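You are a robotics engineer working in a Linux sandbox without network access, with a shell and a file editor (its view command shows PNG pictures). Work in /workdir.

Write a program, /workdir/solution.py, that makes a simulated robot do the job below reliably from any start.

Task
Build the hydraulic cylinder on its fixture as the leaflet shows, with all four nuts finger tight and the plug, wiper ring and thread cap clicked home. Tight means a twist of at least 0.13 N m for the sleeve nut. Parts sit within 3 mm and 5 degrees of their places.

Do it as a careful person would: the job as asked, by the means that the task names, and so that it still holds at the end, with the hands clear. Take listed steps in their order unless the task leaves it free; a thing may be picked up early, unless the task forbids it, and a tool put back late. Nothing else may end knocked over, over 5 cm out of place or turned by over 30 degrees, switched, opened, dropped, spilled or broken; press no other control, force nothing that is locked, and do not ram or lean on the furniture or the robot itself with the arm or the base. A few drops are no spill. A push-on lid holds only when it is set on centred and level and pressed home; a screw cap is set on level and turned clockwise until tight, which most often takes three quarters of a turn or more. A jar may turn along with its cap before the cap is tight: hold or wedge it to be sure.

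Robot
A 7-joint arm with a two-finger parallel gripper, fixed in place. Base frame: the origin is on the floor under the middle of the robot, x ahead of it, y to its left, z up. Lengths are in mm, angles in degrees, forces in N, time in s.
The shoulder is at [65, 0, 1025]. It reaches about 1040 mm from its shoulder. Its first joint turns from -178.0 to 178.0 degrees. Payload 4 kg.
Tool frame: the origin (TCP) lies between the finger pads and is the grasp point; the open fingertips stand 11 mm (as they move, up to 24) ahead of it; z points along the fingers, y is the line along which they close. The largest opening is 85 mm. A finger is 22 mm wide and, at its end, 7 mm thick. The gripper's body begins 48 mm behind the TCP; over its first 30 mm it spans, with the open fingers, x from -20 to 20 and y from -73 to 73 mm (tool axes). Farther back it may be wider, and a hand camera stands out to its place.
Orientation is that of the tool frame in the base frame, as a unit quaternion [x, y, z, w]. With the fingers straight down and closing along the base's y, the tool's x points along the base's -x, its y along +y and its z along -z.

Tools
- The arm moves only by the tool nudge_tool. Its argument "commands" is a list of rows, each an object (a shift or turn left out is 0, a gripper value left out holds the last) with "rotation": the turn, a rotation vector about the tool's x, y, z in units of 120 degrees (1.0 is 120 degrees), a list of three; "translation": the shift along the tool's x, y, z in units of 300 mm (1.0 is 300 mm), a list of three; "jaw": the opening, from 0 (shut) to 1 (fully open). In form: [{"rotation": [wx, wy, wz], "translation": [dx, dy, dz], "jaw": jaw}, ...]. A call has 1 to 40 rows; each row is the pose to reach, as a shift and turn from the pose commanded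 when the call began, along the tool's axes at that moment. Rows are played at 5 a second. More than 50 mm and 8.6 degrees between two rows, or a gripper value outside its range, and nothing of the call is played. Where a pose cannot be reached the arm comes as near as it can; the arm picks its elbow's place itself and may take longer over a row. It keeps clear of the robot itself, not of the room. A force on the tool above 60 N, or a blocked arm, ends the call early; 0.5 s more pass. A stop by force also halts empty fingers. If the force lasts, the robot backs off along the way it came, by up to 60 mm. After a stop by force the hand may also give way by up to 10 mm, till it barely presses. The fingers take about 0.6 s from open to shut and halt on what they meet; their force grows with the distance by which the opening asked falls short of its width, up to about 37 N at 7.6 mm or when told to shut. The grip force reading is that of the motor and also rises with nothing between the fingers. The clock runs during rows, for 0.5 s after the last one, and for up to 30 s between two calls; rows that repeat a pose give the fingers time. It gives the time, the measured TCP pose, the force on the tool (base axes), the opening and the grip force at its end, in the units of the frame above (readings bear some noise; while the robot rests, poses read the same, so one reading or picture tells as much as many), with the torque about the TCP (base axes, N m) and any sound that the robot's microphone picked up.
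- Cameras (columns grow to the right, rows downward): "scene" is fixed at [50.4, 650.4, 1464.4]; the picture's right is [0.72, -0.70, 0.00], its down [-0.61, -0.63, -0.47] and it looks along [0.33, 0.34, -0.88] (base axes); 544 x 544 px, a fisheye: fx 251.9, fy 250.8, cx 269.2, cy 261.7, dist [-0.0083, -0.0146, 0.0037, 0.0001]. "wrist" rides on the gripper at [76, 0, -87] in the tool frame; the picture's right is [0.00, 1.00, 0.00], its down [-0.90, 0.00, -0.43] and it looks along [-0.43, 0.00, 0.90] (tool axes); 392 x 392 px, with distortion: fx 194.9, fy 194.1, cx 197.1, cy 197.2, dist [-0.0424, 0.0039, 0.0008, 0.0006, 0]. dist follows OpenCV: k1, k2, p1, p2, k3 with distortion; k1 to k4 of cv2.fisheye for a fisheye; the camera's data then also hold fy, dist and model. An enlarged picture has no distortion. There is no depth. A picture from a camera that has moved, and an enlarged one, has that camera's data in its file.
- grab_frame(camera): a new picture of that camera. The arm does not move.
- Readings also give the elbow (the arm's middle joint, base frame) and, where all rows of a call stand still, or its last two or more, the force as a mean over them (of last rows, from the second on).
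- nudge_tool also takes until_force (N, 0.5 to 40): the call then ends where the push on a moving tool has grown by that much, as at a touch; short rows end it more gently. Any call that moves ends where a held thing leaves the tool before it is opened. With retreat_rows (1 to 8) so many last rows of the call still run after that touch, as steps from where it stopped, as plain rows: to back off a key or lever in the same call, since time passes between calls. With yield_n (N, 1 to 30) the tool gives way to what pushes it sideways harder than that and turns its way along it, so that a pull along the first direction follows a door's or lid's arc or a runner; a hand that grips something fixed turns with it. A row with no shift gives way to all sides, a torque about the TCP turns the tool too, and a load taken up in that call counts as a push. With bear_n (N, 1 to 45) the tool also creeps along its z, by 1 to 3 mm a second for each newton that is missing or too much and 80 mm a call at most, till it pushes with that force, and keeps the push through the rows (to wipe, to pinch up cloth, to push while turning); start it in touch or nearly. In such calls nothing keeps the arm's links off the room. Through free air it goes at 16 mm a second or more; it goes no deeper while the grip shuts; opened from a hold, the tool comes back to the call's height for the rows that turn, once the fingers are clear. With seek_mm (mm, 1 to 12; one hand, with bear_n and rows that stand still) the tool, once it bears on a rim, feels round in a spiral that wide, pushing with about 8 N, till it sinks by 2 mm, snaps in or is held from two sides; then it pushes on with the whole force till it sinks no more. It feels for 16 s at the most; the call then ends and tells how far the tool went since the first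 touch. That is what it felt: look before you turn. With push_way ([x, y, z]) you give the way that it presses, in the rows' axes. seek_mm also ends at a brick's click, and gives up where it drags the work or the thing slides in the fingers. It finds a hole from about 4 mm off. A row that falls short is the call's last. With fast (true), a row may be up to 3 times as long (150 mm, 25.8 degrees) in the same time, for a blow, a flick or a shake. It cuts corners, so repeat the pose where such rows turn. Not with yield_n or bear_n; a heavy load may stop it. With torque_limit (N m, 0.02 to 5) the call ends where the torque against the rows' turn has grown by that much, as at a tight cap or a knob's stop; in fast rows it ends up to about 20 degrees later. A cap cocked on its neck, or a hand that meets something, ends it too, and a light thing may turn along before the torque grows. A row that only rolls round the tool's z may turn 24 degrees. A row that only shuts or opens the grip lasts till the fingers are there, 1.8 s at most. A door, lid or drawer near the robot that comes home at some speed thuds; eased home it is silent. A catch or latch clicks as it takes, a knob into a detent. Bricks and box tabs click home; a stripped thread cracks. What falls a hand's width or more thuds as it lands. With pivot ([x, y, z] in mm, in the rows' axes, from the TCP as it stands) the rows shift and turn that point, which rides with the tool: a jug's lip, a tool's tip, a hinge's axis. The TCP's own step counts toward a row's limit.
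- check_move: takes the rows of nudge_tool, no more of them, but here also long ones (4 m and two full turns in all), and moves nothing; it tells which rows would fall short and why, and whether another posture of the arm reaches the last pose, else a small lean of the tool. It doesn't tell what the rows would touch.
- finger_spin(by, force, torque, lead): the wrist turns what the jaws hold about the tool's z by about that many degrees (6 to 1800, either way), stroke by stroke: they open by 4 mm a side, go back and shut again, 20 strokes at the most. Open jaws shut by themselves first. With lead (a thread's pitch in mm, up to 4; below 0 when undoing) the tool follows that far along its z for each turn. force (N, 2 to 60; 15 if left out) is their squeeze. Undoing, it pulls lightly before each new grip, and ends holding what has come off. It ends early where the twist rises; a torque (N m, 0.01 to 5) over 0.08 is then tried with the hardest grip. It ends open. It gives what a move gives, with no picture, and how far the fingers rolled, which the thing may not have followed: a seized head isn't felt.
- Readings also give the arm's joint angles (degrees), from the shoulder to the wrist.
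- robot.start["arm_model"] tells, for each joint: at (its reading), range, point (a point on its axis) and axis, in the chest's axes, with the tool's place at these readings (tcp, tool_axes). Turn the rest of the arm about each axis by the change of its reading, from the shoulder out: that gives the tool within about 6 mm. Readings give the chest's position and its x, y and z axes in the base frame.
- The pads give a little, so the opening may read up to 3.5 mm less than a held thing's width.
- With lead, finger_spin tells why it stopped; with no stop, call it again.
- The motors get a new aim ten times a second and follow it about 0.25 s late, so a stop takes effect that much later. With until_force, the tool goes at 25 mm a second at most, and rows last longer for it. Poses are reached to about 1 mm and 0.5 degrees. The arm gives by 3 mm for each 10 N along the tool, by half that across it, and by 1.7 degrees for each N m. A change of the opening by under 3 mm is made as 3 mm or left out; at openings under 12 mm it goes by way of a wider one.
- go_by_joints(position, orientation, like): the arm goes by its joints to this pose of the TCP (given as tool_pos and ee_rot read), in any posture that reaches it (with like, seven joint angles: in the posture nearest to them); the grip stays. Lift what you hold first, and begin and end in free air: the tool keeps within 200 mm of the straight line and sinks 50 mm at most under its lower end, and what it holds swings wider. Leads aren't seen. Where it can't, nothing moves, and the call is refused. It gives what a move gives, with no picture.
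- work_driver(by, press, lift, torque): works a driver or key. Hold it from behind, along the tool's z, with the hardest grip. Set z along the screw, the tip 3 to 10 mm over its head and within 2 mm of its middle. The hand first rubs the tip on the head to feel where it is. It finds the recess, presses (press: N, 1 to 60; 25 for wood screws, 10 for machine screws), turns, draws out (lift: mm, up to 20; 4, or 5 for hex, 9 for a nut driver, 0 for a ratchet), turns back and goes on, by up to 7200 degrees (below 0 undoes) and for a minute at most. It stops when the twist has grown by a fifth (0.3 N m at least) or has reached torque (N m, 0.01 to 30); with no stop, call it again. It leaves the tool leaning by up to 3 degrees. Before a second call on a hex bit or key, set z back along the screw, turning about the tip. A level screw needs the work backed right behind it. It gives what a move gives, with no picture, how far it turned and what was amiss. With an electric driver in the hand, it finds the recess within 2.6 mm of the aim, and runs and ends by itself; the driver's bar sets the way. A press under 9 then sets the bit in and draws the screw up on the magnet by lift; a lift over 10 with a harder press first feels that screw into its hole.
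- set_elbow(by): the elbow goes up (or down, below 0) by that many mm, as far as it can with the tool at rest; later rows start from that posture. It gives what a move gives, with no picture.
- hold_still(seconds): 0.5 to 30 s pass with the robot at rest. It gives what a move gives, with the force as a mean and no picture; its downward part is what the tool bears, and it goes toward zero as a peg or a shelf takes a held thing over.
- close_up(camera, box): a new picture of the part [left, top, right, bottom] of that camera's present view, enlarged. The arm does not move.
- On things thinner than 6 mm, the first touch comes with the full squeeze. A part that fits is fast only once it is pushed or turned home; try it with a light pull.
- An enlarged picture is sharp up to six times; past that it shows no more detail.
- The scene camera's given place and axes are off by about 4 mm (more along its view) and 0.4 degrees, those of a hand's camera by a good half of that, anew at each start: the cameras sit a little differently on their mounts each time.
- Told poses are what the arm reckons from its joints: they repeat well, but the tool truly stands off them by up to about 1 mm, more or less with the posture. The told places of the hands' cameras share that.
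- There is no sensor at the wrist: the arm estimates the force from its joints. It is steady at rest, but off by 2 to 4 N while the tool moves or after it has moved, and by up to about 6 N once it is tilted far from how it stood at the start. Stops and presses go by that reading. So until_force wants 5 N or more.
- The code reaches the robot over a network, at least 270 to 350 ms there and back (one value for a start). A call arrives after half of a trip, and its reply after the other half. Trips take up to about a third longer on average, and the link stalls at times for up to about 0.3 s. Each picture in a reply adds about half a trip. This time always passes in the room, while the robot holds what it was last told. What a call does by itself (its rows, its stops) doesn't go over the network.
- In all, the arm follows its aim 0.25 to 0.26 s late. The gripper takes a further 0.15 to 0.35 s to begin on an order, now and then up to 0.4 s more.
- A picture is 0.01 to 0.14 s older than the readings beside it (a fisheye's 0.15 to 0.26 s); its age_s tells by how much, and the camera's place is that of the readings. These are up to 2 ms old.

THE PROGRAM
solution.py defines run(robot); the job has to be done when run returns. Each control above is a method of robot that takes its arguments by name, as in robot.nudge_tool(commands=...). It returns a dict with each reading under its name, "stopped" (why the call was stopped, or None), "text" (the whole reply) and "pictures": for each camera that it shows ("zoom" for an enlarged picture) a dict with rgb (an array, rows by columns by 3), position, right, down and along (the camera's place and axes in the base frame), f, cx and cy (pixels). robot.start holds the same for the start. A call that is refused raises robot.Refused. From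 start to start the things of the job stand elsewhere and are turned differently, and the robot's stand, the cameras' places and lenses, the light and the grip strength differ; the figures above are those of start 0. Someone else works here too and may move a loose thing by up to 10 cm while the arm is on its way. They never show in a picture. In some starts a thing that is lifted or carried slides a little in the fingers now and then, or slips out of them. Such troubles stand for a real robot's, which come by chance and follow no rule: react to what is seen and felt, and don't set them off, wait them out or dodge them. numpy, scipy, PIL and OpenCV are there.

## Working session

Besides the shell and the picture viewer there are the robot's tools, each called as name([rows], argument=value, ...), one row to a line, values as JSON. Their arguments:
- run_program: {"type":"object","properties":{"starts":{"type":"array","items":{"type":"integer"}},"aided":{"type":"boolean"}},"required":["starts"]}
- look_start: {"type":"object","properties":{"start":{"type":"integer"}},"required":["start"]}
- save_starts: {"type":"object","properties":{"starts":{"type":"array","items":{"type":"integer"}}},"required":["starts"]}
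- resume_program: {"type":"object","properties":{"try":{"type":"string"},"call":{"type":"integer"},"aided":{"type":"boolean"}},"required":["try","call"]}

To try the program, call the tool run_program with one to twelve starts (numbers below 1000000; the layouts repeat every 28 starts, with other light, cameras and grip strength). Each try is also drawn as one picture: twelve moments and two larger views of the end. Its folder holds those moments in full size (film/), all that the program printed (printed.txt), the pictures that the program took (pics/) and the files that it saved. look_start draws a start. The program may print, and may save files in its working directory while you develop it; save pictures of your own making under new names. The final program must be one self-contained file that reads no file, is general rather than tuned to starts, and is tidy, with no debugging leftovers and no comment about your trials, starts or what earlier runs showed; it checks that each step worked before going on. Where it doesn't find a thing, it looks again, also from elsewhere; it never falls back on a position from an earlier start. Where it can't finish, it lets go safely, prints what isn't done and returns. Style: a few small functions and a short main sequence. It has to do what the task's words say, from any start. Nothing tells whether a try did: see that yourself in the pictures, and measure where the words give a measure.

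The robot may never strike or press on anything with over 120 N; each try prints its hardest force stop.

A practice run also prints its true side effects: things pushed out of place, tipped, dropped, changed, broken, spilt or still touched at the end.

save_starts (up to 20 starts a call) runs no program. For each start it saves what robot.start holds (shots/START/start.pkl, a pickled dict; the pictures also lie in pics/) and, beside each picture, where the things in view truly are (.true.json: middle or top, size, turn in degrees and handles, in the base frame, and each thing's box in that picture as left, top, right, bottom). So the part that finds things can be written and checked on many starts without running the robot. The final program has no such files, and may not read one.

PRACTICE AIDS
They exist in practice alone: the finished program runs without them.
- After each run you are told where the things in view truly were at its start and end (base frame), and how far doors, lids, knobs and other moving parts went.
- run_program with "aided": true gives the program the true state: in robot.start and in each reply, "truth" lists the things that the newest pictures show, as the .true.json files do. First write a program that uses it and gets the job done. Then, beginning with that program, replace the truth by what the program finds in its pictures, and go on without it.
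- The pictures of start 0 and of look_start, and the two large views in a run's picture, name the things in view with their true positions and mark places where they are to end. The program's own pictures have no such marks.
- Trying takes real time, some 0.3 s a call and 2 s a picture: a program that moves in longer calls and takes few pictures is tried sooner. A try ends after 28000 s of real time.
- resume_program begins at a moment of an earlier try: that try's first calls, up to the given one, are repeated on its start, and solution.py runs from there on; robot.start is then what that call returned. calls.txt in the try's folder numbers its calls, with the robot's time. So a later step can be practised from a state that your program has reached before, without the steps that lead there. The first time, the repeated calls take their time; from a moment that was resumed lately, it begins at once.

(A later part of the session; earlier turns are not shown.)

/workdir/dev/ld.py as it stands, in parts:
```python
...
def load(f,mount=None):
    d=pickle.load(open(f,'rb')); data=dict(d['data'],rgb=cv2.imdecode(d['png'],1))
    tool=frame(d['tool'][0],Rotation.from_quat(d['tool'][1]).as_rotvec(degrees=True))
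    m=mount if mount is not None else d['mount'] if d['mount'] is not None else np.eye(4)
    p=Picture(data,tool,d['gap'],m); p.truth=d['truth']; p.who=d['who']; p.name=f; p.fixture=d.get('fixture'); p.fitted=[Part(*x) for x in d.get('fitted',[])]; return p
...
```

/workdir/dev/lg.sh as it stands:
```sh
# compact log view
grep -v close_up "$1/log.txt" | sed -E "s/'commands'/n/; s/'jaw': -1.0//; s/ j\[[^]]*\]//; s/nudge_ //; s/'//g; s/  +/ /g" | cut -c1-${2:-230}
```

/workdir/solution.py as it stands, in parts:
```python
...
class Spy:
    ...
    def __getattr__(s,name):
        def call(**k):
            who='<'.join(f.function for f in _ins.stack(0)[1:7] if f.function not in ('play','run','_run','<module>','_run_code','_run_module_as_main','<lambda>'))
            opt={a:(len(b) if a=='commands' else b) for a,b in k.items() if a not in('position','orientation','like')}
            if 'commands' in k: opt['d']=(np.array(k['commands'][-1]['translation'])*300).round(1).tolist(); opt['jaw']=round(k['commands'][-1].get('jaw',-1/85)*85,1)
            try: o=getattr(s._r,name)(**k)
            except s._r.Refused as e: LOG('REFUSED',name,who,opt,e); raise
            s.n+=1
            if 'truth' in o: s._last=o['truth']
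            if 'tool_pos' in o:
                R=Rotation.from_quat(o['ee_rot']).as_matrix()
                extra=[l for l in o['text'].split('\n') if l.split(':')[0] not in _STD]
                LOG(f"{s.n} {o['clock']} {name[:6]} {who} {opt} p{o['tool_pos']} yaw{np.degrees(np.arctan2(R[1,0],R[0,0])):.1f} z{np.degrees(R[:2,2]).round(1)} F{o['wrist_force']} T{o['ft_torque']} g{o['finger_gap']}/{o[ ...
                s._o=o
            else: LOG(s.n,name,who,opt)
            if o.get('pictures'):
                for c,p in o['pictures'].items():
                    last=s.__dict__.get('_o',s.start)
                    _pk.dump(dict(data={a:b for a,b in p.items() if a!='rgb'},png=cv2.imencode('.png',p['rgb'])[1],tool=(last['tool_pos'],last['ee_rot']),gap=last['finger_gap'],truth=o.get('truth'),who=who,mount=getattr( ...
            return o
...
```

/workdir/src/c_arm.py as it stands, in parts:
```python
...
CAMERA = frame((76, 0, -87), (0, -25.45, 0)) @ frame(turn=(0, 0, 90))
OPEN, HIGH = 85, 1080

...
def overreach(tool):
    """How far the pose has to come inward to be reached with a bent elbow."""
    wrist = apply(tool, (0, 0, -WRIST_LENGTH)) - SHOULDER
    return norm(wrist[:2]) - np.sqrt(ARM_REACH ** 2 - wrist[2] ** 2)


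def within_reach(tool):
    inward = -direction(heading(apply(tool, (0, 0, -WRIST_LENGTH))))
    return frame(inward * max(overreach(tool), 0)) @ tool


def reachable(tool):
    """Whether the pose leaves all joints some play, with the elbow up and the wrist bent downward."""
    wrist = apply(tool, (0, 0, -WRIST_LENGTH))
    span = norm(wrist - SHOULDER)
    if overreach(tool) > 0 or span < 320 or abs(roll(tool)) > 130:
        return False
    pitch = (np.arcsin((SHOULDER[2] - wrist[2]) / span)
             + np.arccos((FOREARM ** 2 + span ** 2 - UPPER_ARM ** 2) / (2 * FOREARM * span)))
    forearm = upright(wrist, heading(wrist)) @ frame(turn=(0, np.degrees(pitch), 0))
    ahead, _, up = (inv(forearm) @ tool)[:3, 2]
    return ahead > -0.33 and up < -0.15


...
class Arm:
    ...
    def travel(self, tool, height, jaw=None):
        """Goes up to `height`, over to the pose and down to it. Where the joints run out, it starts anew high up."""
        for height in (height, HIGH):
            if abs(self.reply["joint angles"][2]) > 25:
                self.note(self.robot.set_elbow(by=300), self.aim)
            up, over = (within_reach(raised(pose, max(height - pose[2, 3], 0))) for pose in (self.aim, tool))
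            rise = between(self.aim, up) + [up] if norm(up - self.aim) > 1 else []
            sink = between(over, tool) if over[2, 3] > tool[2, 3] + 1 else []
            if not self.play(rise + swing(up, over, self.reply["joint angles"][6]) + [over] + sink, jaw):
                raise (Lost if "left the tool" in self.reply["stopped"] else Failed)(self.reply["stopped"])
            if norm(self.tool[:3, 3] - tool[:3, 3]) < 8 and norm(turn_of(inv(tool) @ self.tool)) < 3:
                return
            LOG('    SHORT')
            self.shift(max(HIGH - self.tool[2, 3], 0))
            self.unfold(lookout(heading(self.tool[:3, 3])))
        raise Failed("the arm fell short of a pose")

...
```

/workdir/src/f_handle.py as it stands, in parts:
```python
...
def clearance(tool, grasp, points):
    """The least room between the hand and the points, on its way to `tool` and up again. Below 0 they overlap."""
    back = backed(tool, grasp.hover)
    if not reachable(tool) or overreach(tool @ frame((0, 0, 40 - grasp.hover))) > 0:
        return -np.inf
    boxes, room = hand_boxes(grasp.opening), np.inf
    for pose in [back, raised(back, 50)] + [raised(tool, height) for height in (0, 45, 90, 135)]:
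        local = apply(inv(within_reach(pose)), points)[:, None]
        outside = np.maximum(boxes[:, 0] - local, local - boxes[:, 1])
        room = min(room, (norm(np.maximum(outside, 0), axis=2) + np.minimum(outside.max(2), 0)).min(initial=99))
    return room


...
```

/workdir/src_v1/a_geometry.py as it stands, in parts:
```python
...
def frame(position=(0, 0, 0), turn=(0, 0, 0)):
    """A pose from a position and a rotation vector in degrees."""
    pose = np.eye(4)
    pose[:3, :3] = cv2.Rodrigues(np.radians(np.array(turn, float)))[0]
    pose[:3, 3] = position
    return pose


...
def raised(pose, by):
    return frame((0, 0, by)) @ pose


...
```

```bash
cd /workdir && cp dev/final_v2.py solution.py; for s in 2 10; do echo == $s; grep -v close_up runs/043_start$s/log.txt | tail -n 14 | sed -E "s/'commands'/n/; s/'jaw': -1.0//; s/nudge_ //; s/'//g; s/  +/ /g; s/ T\[[^]]*\]//" | cut -c1-420; done; echo; grep -n -B8 -A4 "60 N\|above" runs/043_start27/log.txt | grep -v close_up | sed -E "s/'commands'/n/; s/'jaw': -1.0//; s/nudge_ //; s/'//g; s/  +/ /g; s/ T\[[^]]*\]//; s/ j\[[^]]*\]//" | cut -c1-330 | head -40
```

```text
== 2
 put [0.3, -0.1, -0.1] 180
368 1358.3 jaws<let_go<put_down<turn_over<fit_part {n: 3, d: [0.0, 0.0, 0.0], jaw: 34.7} p[467.1, 241.0, 765.6] yaw31.0 z[-0.1 -0.1] F[0.0, 0.0, -1.8] g34.7/0.1 j[31, 44, 0, 101, 0, 36, 1] [mean force: [-0.01, -0.04, -1.8]]
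369 1360.4 let_go<put_down<turn_over<fit_part<build {n: 6, d: [0.0, 0.0, -60.0], } p[466.8, 241.2, 826.4] yaw31.0 z[-0.1 -0.1] F[-0.7, -2.2, -0.7] g34.7/0.1 j[31, 37, 0, 99, 0, 44, 0] 
 plan wiper ring 180 turn 0 lean -40 90 w 25.7 0 False 0 r 473 12.0
370 1363.3 travel<take<turn_over<fit_part<build {n: 15, d: [42.9, -0.1, 5.4], jaw: 38.7} p[483.5, 250.8, 957.1] yaw30.7 z[-27.8 -16.7] F[-0.6, -0.3, -1.9] g38.9/0.0 j[31, 57, 1, 40, 0, 117, 0] [out of reach, approached as far as the arm can: row 10 (row 10: joint 6 at its end (1 is at the shoulder); short by 4.0 mm and 6.0 degrees)]
 SHORT
371 1364.3 move<shift<travel<take<turn_over {n: 7, d: [-88.0, 0.4, -88.7], } p[483.0, 249.5, 963.4] yaw30.9 z[-27.5 -16.2] F[1.1, -1.0, -2.9] g38.9/0.0 j[32, 57, 5, 40, -3, 117, 2] [out of reach, approached as far as the arm can: row 1 (row 1: joint 6 at its end (1 is at the shoulder); short by 12.0 mm and 1.0 degrees)]
372 1367.3 go_by_ unfold<travel<take<turn_over<fit_part<build {} p[456.2, 233.5, 1130.7] yaw30.8 z[8.4 5. ] F[-0.2, -0.1, -0.5] g38.9/0.1 j[31, 13, 1, 77, 0, 80, 1] 
373 1369.1 travel<take<turn_over<fit_part<build {n: 14, d: [2.0, -1.0, 315.4], jaw: 38.7} p[452.8, 231.9, 1097.3] yaw30.7 z[-18.8 -11. ] F[-0.6, 0.0, -3.6] g38.9/0.0 j[31, 38, 2, 47, -1, 118, 1] [out of reach, approached as far as the arm can: row 5 (row 5: joint 6 at its end (1 is at the shoulder); short by 3.0 mm and 3.0 degrees)]
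 SHORT
374 1370.2 move<shift<travel<take<turn_over {n: 1, d: [-0.0, 0.0, 0.0], } p[452.8, 232.1, 1097.2] yaw30.7 z[-18.8 -11. ] F[-0.7, -0.1, -3.1] g38.9/0.0 j[31, 38, 2, 47, -1, 118, 1] [mean force: [-0.83, -0.06, -3.13]]
375 1373.1 go_by_ unfold<travel<take<turn_over<fit_part<build {} p[455.9, 233.8, 1130.1] yaw30.6 z[8.3 5. ] F[-0.7, -0.5, -0.4] g38.9/0.1 j[31, 13, 0, 77, 0, 80, 0] 
FAILED the arm fell short of a pose
376 1374.1 move<shift<stand_clear<build {n: 1, d: [0.0, 0.0, 0.0], } p[456.0, 233.9, 1130.0] yaw30.6 z[8.3 5. ] F[-0.6, -0.5, -0.3] g38.9/0.1 j[31, 13, 0, 77, 0, 80, 0] [mean force: [-0.7, -0.49, -0.38]]
== 10
 put [0.0, 0.1, -0.2] 180
383 1370.2 jaws<let_go<put_down<turn_over<fit_part {n: 3, d: [0.0, -0.0, 0.0], jaw: 34.7} p[452.0, 296.8, 765.5] yaw37.4 z[ 0.1 -0.1] F[0.1, 1.7, 1.6] g35.3/0.1 j[35, 45, -3, 97, 3, 38, -2] [mean force: [0.02, 1.73, 1.63]]
384 1372.3 let_go<put_down<turn_over<fit_part<build {n: 6, d: [0.0, 0.0, -60.0], } p[451.8, 296.5, 825.3] yaw37.4 z[0.2 0.1] F[1.1, 1.1, 0.6] g35.3/0.1 j[35, 39, -3, 95, 3, 46, -2] 
 plan wiper ring 180 turn 30 lean -40 90 w 25.7 0 False 0 r 492 11.7
385 1375.5 travel<take<turn_over<fit_part<build {n: 16, d: [39.9, -26.6, 5.3], jaw: 38.7} p[454.7, 322.7, 958.8] yaw62.9 z[-14.9 -29. ] F[3.4, 2.9, 4.2] g39.2/0.1 j[49, 59, 15, 36, 1, 117, 26] [out of reach, approached as far as the arm can: row 11 (row 11: joint 6 at its end (1 is at the shoulder); short by 4.0 mm and 7.0 degrees)]
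 SHORT
386 1376.6 move<shift<travel<take<turn_over {n: 7, d: [-92.1, -9.1, -83.7], } p[453.6, 322.1, 969.2] yaw62.9 z[-14.5 -28.4] F[3.0, 4.4, 2.5] g39.2/0.1 j[48, 58, 10, 36, 4, 118, 24] [out of reach, approached as far as the arm can: row 1 (row 1: joint 6 at its end (1 is at the shoulder); short by 8.0 mm and 1.0 degrees)]
387 1379.6 go_by_ unfold<travel<take<turn_over<fit_part<build {} p[416.1, 291.4, 1130.3] yaw39.4 z[7.5 6.4] F[1.9, 1.4, -0.7] g39.2/0.1 j[40, 13, 1, 77, 0, 80, 1] 
388 1381.7 travel<take<turn_over<fit_part<build {n: 15, d: [17.2, -5.5, 317.9], jaw: 38.7} p[421.6, 295.0, 1098.4] yaw57.3 z[-11.5 -18.7] F[1.2, 1.8, 2.1] g39.2/0.1 j[46, 39, 7, 44, 3, 118, 19] [out of reach, approached as far as the arm can: row 6 (row 6: joint 6 at its end (1 is at the shoulder); short by 6.0 mm and 6.0 degrees)]
 SHORT
389 1382.7 move<shift<travel<take<turn_over {n: 1, d: [-0.0, 0.0, -0.0], } p[421.7, 295.0, 1098.5] yaw57.5 z[-11.5 -18.6] F[1.1, 1.7, 2.0] g39.2/0.0 j[45, 39, 7, 44, 3, 118, 19] [mean force: [1.13, 1.74, 2.06]]
390 1385.7 go_by_ unfold<travel<take<turn_over<fit_part<build {} p[416.2, 290.8, 1129.6] yaw39.4 z[7.7 6.2] F[2.6, 0.5, 0.5] g39.2/0.0 j[40, 13, 1, 78, 0, 80, 0] 
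FAILED the arm fell short of a pose
391 1386.7 move<shift<stand_clear<build {n: 1, d: [0.0, 0.0, 0.0], } p[416.3, 290.9, 1129.4] yaw39.4 z[7.6 6.1] F[2.7, 0.5, 0.5] g39.2/0.1 j[40, 13, 1, 78, 0, 80, 0] [mean force: [2.6, 0.54, 0.48]]

956-751 2174.1 move<shift<press<fit_part<fit_part {n: 1, d: [0.0, -0.0, 12.0], } p[609.5, 209.6, 935.1] yaw-89.9 z[-0.2 0.1] F[0.8, 0.3, -1.6] g18.9/0.1 
957-752 2177.7 move<shift<press<fit_part<fit_part {n: 18, until_force: 6, d: [0.0, -0.0, 26.0], } p[609.6, 210.0, 919.2] yaw-89.9 z[-0.2 0.1] F[0.9, -1.6, -0.7] g18.9/0.0 stopped in row 14: the force on the tool changed by as much as was asked; the commanded pose now lies on the rows line, as far along as the tool got ["stopped 
958-753 2179.0 press<fit_part<fit_part<build {n: 2, d: [0.0, -0.0, 3.0], } p[609.5, 210.0, 919.1] yaw-89.9 z[-0. 0.2] F[1.3, -1.6, 3.2] g18.9/0.0 
959-754 2180.4 press<fit_part<fit_part<build {n: 2, d: [0.0, 0.0, 3.0], } p[609.9, 210.2, 919.1] yaw-89.9 z[-0. 0.2] F[-0.9, -2.4, 7.5] g18.9/0.2 
960-755 2181.7 press<fit_part<fit_part<build {n: 2, d: [0.0, 0.0, 3.0], } p[609.9, 210.1, 919.0] yaw-89.9 z[0.2 0.2] F[-0.7, -2.4, 11.3] g18.9/0.3 
961-756 2182.9 press<fit_part<fit_part<build {n: 2, d: [0.0, 0.0, 3.0], } p[610.0, 210.1, 918.9] yaw-89.9 z[0.3 0.2] F[-1.9, -3.0, 15.7] g18.9/1.9 
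962-757 2184.2 press<fit_part<fit_part<build {n: 2, d: [0.0, 0.0, 3.0], } p[610.1, 210.1, 918.8] yaw-89.8 z[0.4 0.2] F[-3.2, -3.5, 20.0] g19.2/2.4 
963-758 2185.6 press<fit_part<fit_part<build {n: 2, d: [0.0, 0.0, 3.0], } p[610.5, 210.2, 918.7] yaw-89.8 z[0.4 0.2] F[-4.5, -4.0, 24.1] g19.5/3.7 
964:759 2187.5 press<fit_part<fit_part<build {n: 2, d: [0.0, 0.0, 3.0], } p[610.7, 210.5, 918.2] yaw-89.9 z[0.2 0.4] F[-0.4, -3.9, 1.9] g16.0/0.8 stopped in row 2: the force on the tool passed its limit at 60 N (the readings are from after the stop); the commanded pose is now the measured one [heard: snap, stops so far: 1, the h
965:760 2188.9 press<fit_part<fit_part<build {n: 2, d: [0.0, 0.0, 3.0], } p[611.6, 210.5, 918.0] yaw-89.9 z[0.3 0.5] F[0.4, -3.8, 4.9] g19.2/1.2 [stops so far: 1, the hardest at 60 N]
966:761 2190.2 press<fit_part<fit_part<build {n: 2, d: [0.0, 0.0, 3.0], } p[611.7, 210.5, 918.0] yaw-89.9 z[0.3 0.5] F[-0.8, -4.4, 9.2] g19.2/1.1 [stops so far: 1, the hardest at 60 N]
967:762 2191.6 press<fit_part<fit_part<build {n: 2, d: [0.0, 0.0, 3.0], } p[611.8, 210.5, 917.9] yaw-89.9 z[0.3 0.6] F[-1.8, -4.9, 13.5] g19.2/2.4 [stops so far: 1, the hardest at 60 N]
968- pressed wiper ring 15.1 0.0 True
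969:763 2193.1 move<shift<press<fit_part<fit_part {n: 3, d: [-0.5, -0.3, -45.1], } p[611.1, 210.6, 953.2] yaw-89.8 z[0.2 0.4] F[0.5, -1.5, -0.7] g18.9/0.1 [stops so far: 1, the hardest at 60 N]
971- TRUE wiper ring [-0.2, 1.4, 144.5] tilt 0
972:765 2197.9 travel<face<inspect<find<fetch {n: 16, d: [163.5, 169.7, -28.7], jaw: 85.0} p[441.8, 47.3, 980.1] yaw6.7 z[10.2 0.9] F[-0.9, 0.2, 0.5] g85.1/0.0 [stops so far: 1, the hardest at 60 N]
975:768 2200.4 set_el travel<face<measure<find<fetch<set_on {by: 300} p[441.8, 47.1, 979.3] yaw6.7 z[10.2 0.9] F[-0.6, -0.2, 0.6] g85.1/0.1 [out of reach, approached as far as the arm can: row 1, stops so far: 1, the hardest at 60 N]
976:769 2202.5 travel<face<measure<find<fetch {n: 5, d: [156.8, 0.3, 49.0], jaw: 85.0} p[603.4, 66.5, 958.6] yaw6.8 z[-0. 0.1] F[0.5, -1.0, 0.7] g85.1/0.1 [stops so far: 1, the hardest at 60 N]
978- measured thread cap [(0, 0.76), (90, 0.33), (180, 0.44)] true (0, [-0.8, 0.2, 0.0]) at [158.0, -116.0, 10.0]
979- plan thread cap 0 turn -7 lean 0 0 w 18 0 False 0 r 436 11.9
980:771 2205.9 travel<take<fetch<set_on<fit_part {n: 8, d: [-111.2, 0.5, 135.1], jaw: 31.0} p[493.6, 52.9, 823.7] yaw0.5 z[0. 0.] F[-0.2, -1.5, 0.9] g31.2/0.0 [stops so far: 1, the hardest at 60 N]
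982- sight thread cap [0.2, -0.2, 0.0] 0.7
983:773 2210.1 take<fetch<set_on<fit_part<fit_part {n: 8, until_force: 12, d: [0.1, 0.4, 54.9], } p[493.0, 51.9, 769.2] yaw-0.1 z[ 0. -0.] F[-1.0, -1.1, 0.5] g31.2/0.1 [stops so far: 1, the hardest at 60 N]
984:774 2212.0 jaws<take<fetch<set_on<fit_part {n: 3, d: [0.0, 0.0, 0.0], jaw: 0.0} p[493.0, 51.9, 769.3] yaw-0.1 z[ 0. -0.] F[-0.9, -1.1, 0.6] g17.6/48.9 [mean force: [-0.99, -1.06, 0.57], stops so far: 1, the hardest at 60 N]
986:776 2214.7 take<fetch<set_on<fit_part<fit_part {n: 6, d: [0.0, 0.0, -60.0], } p[492.9, 51.9, 829.2] yaw-0.1 z[0. 0.1] F[1.0, -0.3, 0.8] g17.6/48.9 [stops so far: 1, the hardest at 60 N]
987:777 2218.1 travel<carry<hold_over<set_on<fit_part {n: 12, d: [115.8, -158.1, -138.0], } p[609.5, 210.2, 967.3] yaw-0.1 z[ 0. -0.] F[-0.4, 0.5, -0.4] g17.6/48.7 [stops so far: 1, the hardest at 60 N]
989- refit thread cap [-0.12, -0.36, 0.02] 0.75
991- HELD thread cap [0.1, 0.2, -1.0] tilt 0 0 slid 0.0 0.5
992:780 2221.2 move<insert<set_on<fit_part<fit_part {n: 3, d: [-0.4, -0.0, 14.0], } p[609.0, 209.5, 952.9] yaw-0.1 z[ 0. -0.] F[-0.1, 0.9, 0.3] g17.6/48.7 [stops so far: 1, the hardest at 60 N]
993:781 2225.4 lower<insert<set_on<fit_part<fit_part {n: 16, until_force: 7, d: [-0.0, 0.0, 22.7], } p[609.4, 209.6, 937.0] yaw-0.1 z[0.3 0.1] F[0.6, -0.3, 1.0] g17.6/48.5 stopped in row 16: the force on the tool changed by as much as was asked; the commanded pose now lies on the rows line, as far along as the tool got [stops so
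994- lowered thread cap [0.2, 0.4, 167.8]
995:782 2227.3 jaws<let_go<set_on<fit_part<fit_part {n: 3, d: [0.0, 0.0, 0.0], jaw: 27.0} p[609.4, 209.6, 937.0] yaw-0.1 z[0.3 0.1] F[0.8, -0.4, 0.3] g26.4/0.1 [mean force: [0.76, -0.39, 0.41], stops so far: 1, the hardest at 60 N]
996:783 2229.4 let_go<set_on<fit_part<fit_part<build {n: 6, d: [0.0, 0.0, -60.0], } p[608.7, 209.8, 996.6] yaw0.0 z[-0.1 -0. ] F[-0.5, -0.4, 0.6] g26.4/0.2 [stops so far: 1, the hardest at 60 N]
997:784 2231.2 travel<press<fit_part<fit_part<build {n: 2, d: [0.5, -0.3, 17.6], jaw: 0.0} p[609.6, 210.6, 979.0] yaw-0.1 z[-0.1 0. ] F[1.4, -1.0, 1.0] g0.0/38.6 [stops so far: 1, the hardest at 60 N]
998:785 2232.3 move<shift<press<fit_part<fit_part {n: 1, d: [0.0, -0.0, 12.0], } p[608.9, 210.2, 966.5] yaw-0.1 z[-0.1 0. ] F[0.9, -0.8, 0.9] g0.0/39.4 [stops so far: 1, the hardest at 60 N]
999:786 2236.3 move<shift<press<fit_part<fit_part {n: 18, until_force: 6, d: [0.0, -0.0, 26.0], } p[609.7, 210.3, 950.3] yaw-0.1 z[-0.1 0. ] F[1.6, -1.1, 2.7] g0.0/38.9 stopped in row 16: the force on the tool changed by as much as was asked; the commanded pose now lies on the rows line, as far along as the tool got [stops so fa
1000:787 2237.7 press<fit_part<fit_part<build {n: 2, d: [0.0, -0.0, 3.0], } p[609.7, 210.3, 950.1] yaw-0.1 z[0.1 0.1] F[1.1, -1.1, 6.9] g0.0/38.8 [stops so far: 1, the hardest at 60 N]
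1001:788 2239.0 press<fit_part<fit_part<build {n: 2, d: [-0.0, 0.0, 3.0], } p[610.1, 210.6, 949.9] yaw-0.1 z[0.1 0.1] F[0.7, -1.5, 10.9] g0.0/39.2 [stops so far: 1, the hardest at 60 N]
1002:789 2240.4 press<fit_part<fit_part<build {n: 2, d: [-0.0, 0.0, 3.0], } p[609.8, 210.0, 948.7] yaw-0.0 z[0.3 0.2] F[0.1, -1.0, 14.8] g0.0/38.6 [heard: snap, stops so far: 1, the hardest at 60 N]
1003- pressed thread cap 13.9 -0.6 True
```

```bash
cd /workdir && python3 - <<'E'
p='src/c_arm.py'; s=open(p).read()
s=s.replace("OPEN, HIGH = 85, 1080","OPEN, CARRYING, HIGH = 85, 990, 1080")
s=s.replace("    if overreach(tool) > 0 or span < 320","    if overreach(tool) > 0.1 or span < 320")
s=s.replace("        for height in (height, HIGH):","        for height in (height, HIGH, height):")
open(p,'w').write(s)
p='src/f_handle.py'; s=open(p).read()
s=s.replace('''    if not reachable(tool) or overreach(tool @ frame((0, 0, 40 - grasp.hover))) > 0:
''','''    over = within_reach(raised(back, CARRYING - back[2, 3]))
    if not reachable(tool) or not reachable(over) or overreach(tool @ frame((0, 0, 40 - grasp.hover))) > 0:
''')
open(p,'w').write(s)
E
cat dev/t42.py; echo ----; cat dev/t43.py | head -50; echo; grep -E "^    (plan|sight|LOST|measured|put)" runs/043_start27/log.txt | grep -E "nut|tube|put" | cut -c1-170 | head -50
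```

```text
exec(open('/workdir/dev/ld.py').read())
for extra in sys.argv[2:]: exec(open(extra).read())
DB=pickle.load(open('/workdir/dev/db.pk','rb'))
def mk(n):
    L=DB[n]; b=Bench.__new__(Bench); b.fixture=L['fixture'].copy(); b.fixture[2,3]=b.level=740; b.fitted=[]
    ps=[Part(t['name'],upright(np.array(t['centre'])-(0,0,SHAPES[t['name']].height/2),t['yaw'])) for t in L['parts']]
    b.loose=[p for p in ps if p.name!='seal rest']; b.props=[p for p in ps if p.name=='seal rest']; return b
def report(b,p):
    try: g=plan_grasp(b,p)
    except Failed: return -99,None
    return clearance(g.tool(),g,b.obstacles(p,p.middle)),g
if sys.argv[1]=='all':
  for n in sorted(DB):
    b=mk(n); out=[]
    for step in LEAFLET:
        cand=[p for p in b.loose if p.name==step.name]
        if step.name=='sleeve nut' and len(cand)==4:
            keep=b.fitted; b.fitted=keep+[Part(step.name,b.fixture@upright((*r,133))) for r in TIE_RODS[:3]]; test=cand
        else: keep=b.fitted; test=cand if step.name!='sleeve nut' else []
        for p in test:
            room,g=report(b,p)
            if (g and (g.tight or g.skew or g.lift)) or room<(6 if p.name!="barrel seal" else 0.5): out.append(f"{p.name.split()[-1]} {apply(inv(b.fixture),p.middle)[:2].round().astype(int).tolist()} room {room:.1f}"+(f" lean {g.lean} {g.lift} {g.tight} {g.skew}" if g else ''))
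        b.fitted=keep+[Part(step.name,b.fixture@upright((*step.at,step.seat)))]; b.loose.remove(cand[0])
    if out: print(n,out,flush=True)
----
import sys; sys.argv=sys.argv[:1]+['no']
exec(open('/workdir/dev/t42.py').read())
b=mk(23); p=[q for q in b.loose if q.name=='sleeve nut' and abs(q.middle[1]-603)<5][0]
b.loose=[q for q in b.loose if q.name in('wiper ring','thread cap')]+[p]
b.fitted=[Part(s.name,b.fixture@upright((*s.at,s.seat))) for s in LEAFLET[:10]]
pts=b.obstacles(p,p.middle); print('nut yaw',p.yaw,'heading',heading(p.middle),'fixture yaw',yaw_of(b.fixture))
print('turn ',*[f'{l:5d}' for l in range(-48,57,8)])
for yaw in range(0,360,15):
    row=[clearance(Grasp(p,17,yaw,l).tool(),Grasp(p,17,yaw,l),pts) for l in range(-48,57,8)]
    if max(row)>-99: print(f"{wrap(p.yaw+yaw-heading(p.middle)):4.0f}{'*' if yaw%60==30 else ' '}",*[f'{r:5.0f}' for r in row])

    put [0.1, 0.2, 0.2] 0
    put [-0.3, 0.4, 1.8] 0
    measured stop tube [(0, 0.7), (90, 0.32)] true (0, [-0.5, -0.5, -0.5]) at [-161.0, 29.0, 11.0]
    plan stop tube 0 turn -3 lean 0 0 w 29.3 0 False 0 r 687 12.0
    sight stop tube [-0.2, -0.0, 0.0] 0.7
    LOST the fingers did not close on the stop tube
    measured stop tube [(0, 0.7), (90, 0.27)] true (0, [-0.2, -0.1, -0.5]) at [-91.0, 99.0, 11.0]
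    plan stop tube 0 turn -10 lean 8 0 w 29.3 0 False 0 r 715 6.5
    sight stop tube [-0.2, 0.1, 0.0] 0.49
    LOST the stop tube slipped out
    measured stop tube [(0, 0.77), (90, 0.26)] true (0, [-1.1, -0.3, -0.5]) at [-91.0, 96.0, 11.0]
    plan stop tube 0 turn -12 lean 8 0 w 29.3 0 False 0 r 713 6.5
    sight stop tube [-0.2, 0.1, 0.0] 0.54
    put [-0.0, 0.4, 0.1] 0
    measured stop tube [(0, 0.71), (90, 0.32)] true (0, [-1.2, -0.1, -0.5]) at [-151.0, -90.0, 11.0]
    plan stop tube 0 turn 7 lean 0 0 w 29.3 0 False 0 r 585 11.9
    sight stop tube [0.2, -0.2, 0.0] 0.64
    put [0.1, 0.2, 0.0] 0
    measured sleeve nut [(0, 0.61), (90, 0.3)] true (0, [-0.9, -0.3, -0.5]) at [363.0, 117.0, 10.0]
    plan sleeve nut 0 turn 24 lean 0 0 w 17 0 False 0 r 683 11.8
    sight sleeve nut [0.4, -0.0, 0.0] 0.88
    LOST the sleeve nut slipped out
    measured sleeve nut [(0, 0.66), (90, 0.27)] true (0, [-0.7, -0.4, -0.5]) at [44.0, 108.0, 10.0]
    plan sleeve nut 0 turn 12 lean 0 0 w 17 0 False 0 r 678 11.9
    sight sleeve nut [-0.3, -0.4, 0.0] 0.91
    measured sleeve nut [(0, 0.75), (90, 0.23)] true (0, [-1.1, 0.0, -0.5]) at [41.0, -113.0, 10.0]
    plan sleeve nut 0 turn -55 lean 0 0 w 17 0 False 0 r 468 11.4
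    sight sleeve nut [0.1, 0.2, 0.0] 0.81
    measured sleeve nut [(0, 0.82), (90, 0.27)] true (0, [-0.9, -0.4, -0.5]) at [167.0, -25.0, 10.0]
    plan sleeve nut 0 turn 25 lean 0 0 w 17 0 False 0 r 526 11.7
    sight sleeve nut [0.5, -0.4, 0.0] 0.91
    measured sleeve nut [(0, 0.15), (90, 0.83)] true (90, [-0.3, 0.0, -0.9]) at [104.0, 69.0, 9.0]
    plan sleeve nut 90 turn -23 lean 8 0 w 17 8 False 0 r 628 -5.6
    sight sleeve nut [0.1, 0.2, 0.0] 0.86
    LOST the fingers did not close on the sleeve nut
    measured sleeve nut [(0, 0.17), (90, 0.66)] true (90, [-1.5, 0.2, -0.9]) at [103.0, 75.0, 9.0]
    plan sleeve nut 90 turn -31 lean 0 0 w 17 0 False 0 r 634 -2.0
    sight sleeve nut [0.3, 0.3, 0.0] 0.61
    put [0.2, -0.5, -0.1] 90
    measured sleeve nut [(0, 0.13), (90, 0.44)] true (90, [3.1, -2.5, -0.9]) at [242.0, 34.0, 9.0]
    plan sleeve nut 90 turn -30 lean 0 0 w 17 0 False 0 r 584 6.7
    sight sleeve nut [-2.4, -1.3, -0.0] 0.24
    LOST the sleeve nut is not where it was
    measured sleeve nut [(0, 0.2), (90, 0.42)] true (90, [0.5, -0.8, -0.9]) at [241.0, 31.0, 9.0]
    plan sleeve nut 90 turn -32 lean 0 0 w 17 0 False 0 r 581 6.7
    sight sleeve nut [0.1, -3.1, -0.0] 0.16
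    LOST the sleeve nut is not where it was
    measured sleeve nut [(0, 0.17), (90, 0.31)] true (90, [-14.1, 8.5, -0.9]) at [231.0, 17.0, 9.0]
    measured sleeve nut [(0, 0.24), (90, 0.68)] true (90, [-1.0, 0.4, -0.9]) at [239.0, 30.0, 9.0]
    plan sleeve nut 90 turn -30 lean 0 0 w 20.0 0 False 0 r 580 6.7
```

```bash
cd /workdir && grep -n -E "^    (plan|sight|LOST|measured|put)|close_up" runs/043_start27/log.txt | sed -n '/(90, 0.83)/,$p' | head -48 | cut -c1-150; (time python3 dev/t42.py all) 2>&1 | cut -c1-260
```

```text
475:    measured sleeve nut [(0, 0.15), (90, 0.83)] true (90, [-0.3, 0.0, -0.9]) at [104.0, 69.0, 9.0]
476:    plan sleeve nut 90 turn -23 lean 8 0 w 17 8 False 0 r 628 -5.6
478:365 close_up look<look_at<take<fetch<set_on<fit_part {'camera': 'wrist', 'box': [166, 160, 230, 224]}
479:    sight sleeve nut [0.1, 0.2, 0.0] 0.86
484:    LOST the fingers did not close on the sleeve nut
486:371 close_up look<inspect<find<fetch<set_on<fit_part {'camera': 'wrist', 'box': [121, 71, 275, 225]}
487:372 close_up look<look_at<measure<find<fetch<set_on {'camera': 'wrist', 'box': [168, 113, 232, 177]}
489:374 close_up look<look_at<measure<find<fetch<set_on {'camera': 'wrist', 'box': [166, 40, 230, 104]}
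490:    measured sleeve nut [(0, 0.17), (90, 0.66)] true (90, [-1.5, 0.2, -0.9]) at [103.0, 75.0, 9.0]
491:    plan sleeve nut 90 turn -31 lean 0 0 w 17 0 False 0 r 634 -2.0
493:376 close_up look<look_at<take<fetch<set_on<fit_part {'camera': 'wrist', 'box': [166, 163, 230, 227]}
494:    sight sleeve nut [0.3, 0.3, 0.0] 0.61
497:379 close_up look<look_at<take<fetch<set_on<fit_part {'camera': 'wrist', 'box': [153, 184, 243, 274]}
501:    put [0.2, -0.5, -0.1] 90
505:386 close_up look<inspect<find<fetch<set_on<fit_part {'camera': 'wrist', 'box': [121, 70, 275, 224]}
507:388 close_up look<inspect<survey<find<fetch<set_on {'camera': 'wrist', 'box': [117, 65, 279, 227]}
509:390 close_up look<inspect<survey<find<fetch<set_on {'camera': 'wrist', 'box': [117, 68, 277, 228]}
511:392 close_up look<inspect<survey<find<fetch<set_on {'camera': 'wrist', 'box': [118, 69, 278, 229]}
514:394 close_up look<inspect<survey<find<fetch<set_on {'camera': 'wrist', 'box': [118, 68, 278, 228]}
516:396 close_up look<inspect<survey<find<fetch<set_on {'camera': 'wrist', 'box': [117, 68, 277, 228]}
518:398 close_up look<inspect<survey<find<fetch<set_on {'camera': 'wrist', 'box': [118, 67, 278, 227]}
520:400 close_up look<inspect<survey<find<fetch<set_on {'camera': 'wrist', 'box': [117, 69, 277, 229]}
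522:402 close_up look<inspect<survey<find<fetch<set_on {'camera': 'wrist', 'box': [117, 68, 277, 228]}
524:404 close_up look<inspect<find<fetch<set_on<fit_part {'camera': 'wrist', 'box': [119, 72, 273, 226]}
525:405 close_up look<look_at<measure<find<fetch<set_on {'camera': 'wrist', 'box': [167, 112, 231, 176]}
527:407 close_up look<look_at<measure<find<fetch<set_on {'camera': 'wrist', 'box': [165, 164, 229, 228]}
528:    measured sleeve nut [(0, 0.13), (90, 0.44)] true (90, [3.1, -2.5, -0.9]) at [242.0, 34.0, 9.0]
529:    plan sleeve nut 90 turn -30 lean 0 0 w 17 0 False 0 r 584 6.7
531:409 close_up look<look_at<take<fetch<set_on<fit_part {'camera': 'wrist', 'box': [166, 163, 230, 227]}
532:    sight sleeve nut [-2.4, -1.3, -0.0] 0.24
533:    LOST the sleeve nut is not where it was
535:411 close_up look<inspect<find<fetch<set_on<fit_part {'camera': 'wrist', 'box': [120, 71, 274, 225]}
536:412 close_up look<look_at<measure<find<fetch<set_on {'camera': 'wrist', 'box': [161, 121, 225, 185]}
538:414 close_up look<look_at<measure<find<fetch<set_on {'camera': 'wrist', 'box': [165, 164, 229, 228]}
539:    measured sleeve nut [(0, 0.2), (90, 0.42)] true (90, [0.5, -0.8, -0.9]) at [241.0, 31.0, 9.0]
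540:    plan sleeve nut 90 turn -32 lean 0 0 w 17 0 False 0 r 581 6.7
542:416 close_up look<look_at<take<fetch<set_on<fit_part {'camera': 'wrist', 'box': [166, 162, 230, 226]}
543:    sight sleeve nut [0.1, -3.1, -0.0] 0.16
544:    LOST the sleeve nut is not where it was
546:418 close_up look<inspect<find<fetch<set_on<fit_part {'camera': 'wrist', 'box': [121, 71, 275, 225]}
548:420 close_up look<inspect<find<fetch<set_on<fit_part {'camera': 'wrist', 'box': [121, 71, 275, 225]}
550:422 close_up look<inspect<survey<find<fetch<set_on {'camera': 'wrist', 'box': [118, 67, 278, 227]}
552:424 close_up look<inspect<survey<find<fetch<set_on {'camera': 'wrist', 'box': [117, 68, 277, 228]}
554:426 close_up look<inspect<survey<find<fetch<set_on {'camera': 'wrist', 'box': [117, 68, 277, 228]}
556:428 close_up look<inspect<survey<find<fetch<set_on {'camera': 'wrist', 'box': [118, 68, 278, 228]}
558:430 close_up look<inspect<survey<find<fetch<set_on {'camera': 'wrist', 'box': [116, 66, 278, 228]}
560:432 close_up look<inspect<survey<find<fetch<set_on {'camera': 'wrist', 'box': [118, 68, 278, 228]}
562:434 close_up look<inspect<find<fetch<set_on<fit_part {'camera': 'wrist', 'box': [121, 71, 275, 225]}
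0 ['nut [25, -92] room 12.5 lean 24 0 False 15']
8 ['plug [122, 13] room 3.9 lean 0 0 False 0', 'nut [7, 77] room 2.0 lean 24 0 False 0']
9 ['nut [-10, -101] room 15.1 lean 32 0 False 15']
14 ['ring [44, 79] room 0.4 lean 24 0 True 0']
20 ['nut [-68, 91] room 5.8 lean 0 0 False 0']
23 ['plug [-6, -66] room 4.7 lean 16 0 False 0', 'nut [-58, 74] room 1.8 lean 16 4 True 15']
25 ['nut [16, -97] room 14.3 lean 24 0 False 15']
26 ['nut [131, -27] room 4.5 lean 0 0 False 0']

real	1m38.578s
user	1m34.355s
sys	0m4.235s
```

```bash
cd /workdir && python3 - <<'E'
import pickle,cv2,numpy as np
ims=[]
for n in (365,376,379,386,405,407,409,416):
    d=pickle.load(open(f'runs/043_start27/p{n:04d}.pk','rb'))
    im=cv2.imdecode(d['png'],1)[...,::-1].copy()
    ims.append(cv2.putText(im,str(n),(5,20),0,0.7,(0,255,255),2))
cv2.imwrite('dev/m27.png',np.vstack([np.hstack(ims[:4]),np.hstack(ims[4:])]))
E
cat dev/ld.py
```

```text
import pickle,glob,sys,re,os
from PIL import Image
for _f in sorted(glob.glob('/workdir/src/*.py')): exec(compile(open(_f).read(),_f,'exec'))
def load(f,mount=None):
    d=pickle.load(open(f,'rb')); data=dict(d['data'],rgb=cv2.imdecode(d['png'],1))
    tool=frame(d['tool'][0],Rotation.from_quat(d['tool'][1]).as_rotvec(degrees=True))
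    m=mount if mount is not None else d['mount'] if d['mount'] is not None else np.eye(4)
    p=Picture(data,tool,d['gap'],m); p.truth=d['truth']; p.who=d['who']; p.name=f; p.fixture=d.get('fixture'); p.fitted=[Part(*x) for x in d.get('fitted',[])]; return p
def who(f): return pickle.load(open(f,'rb'))['who']
def overlay(p,items=(),sc=1,text=None):
    im=cv2.resize(p.rgb.astype(np.uint8),None,fx=sc,fy=sc,interpolation=cv2.INTER_CUBIC)
    for shape,pose in items:
        pts,n=p.outline(shape,pose)
        for q in p.project(apply(pose,pts)):
            if np.abs(q).max()<2000: cv2.circle(im,tuple(((q+0.5)*sc*16-8).astype(int)),10,(0,255,0),-1,cv2.LINE_AA,4)
    if text: cv2.putText(im,text,(3,14),0,0.45,(255,255,0),1)
    return im
def sheet(ims,cols,out='/workdir/v/a.png',size=None):
    ims=[cv2.resize(i,(size,size*i.shape[0]//i.shape[1]),interpolation=cv2.INTER_AREA) if size else i for i in ims]
    while len(ims)%cols: ims.append(ims[0]*0)
    Image.fromarray(np.vstack([np.hstack(ims[i:i+cols]) for i in range(0,len(ims),cols)]).astype(np.uint8)).save(out)

def LOG(*a): pass
def DBG(*a): pass
```

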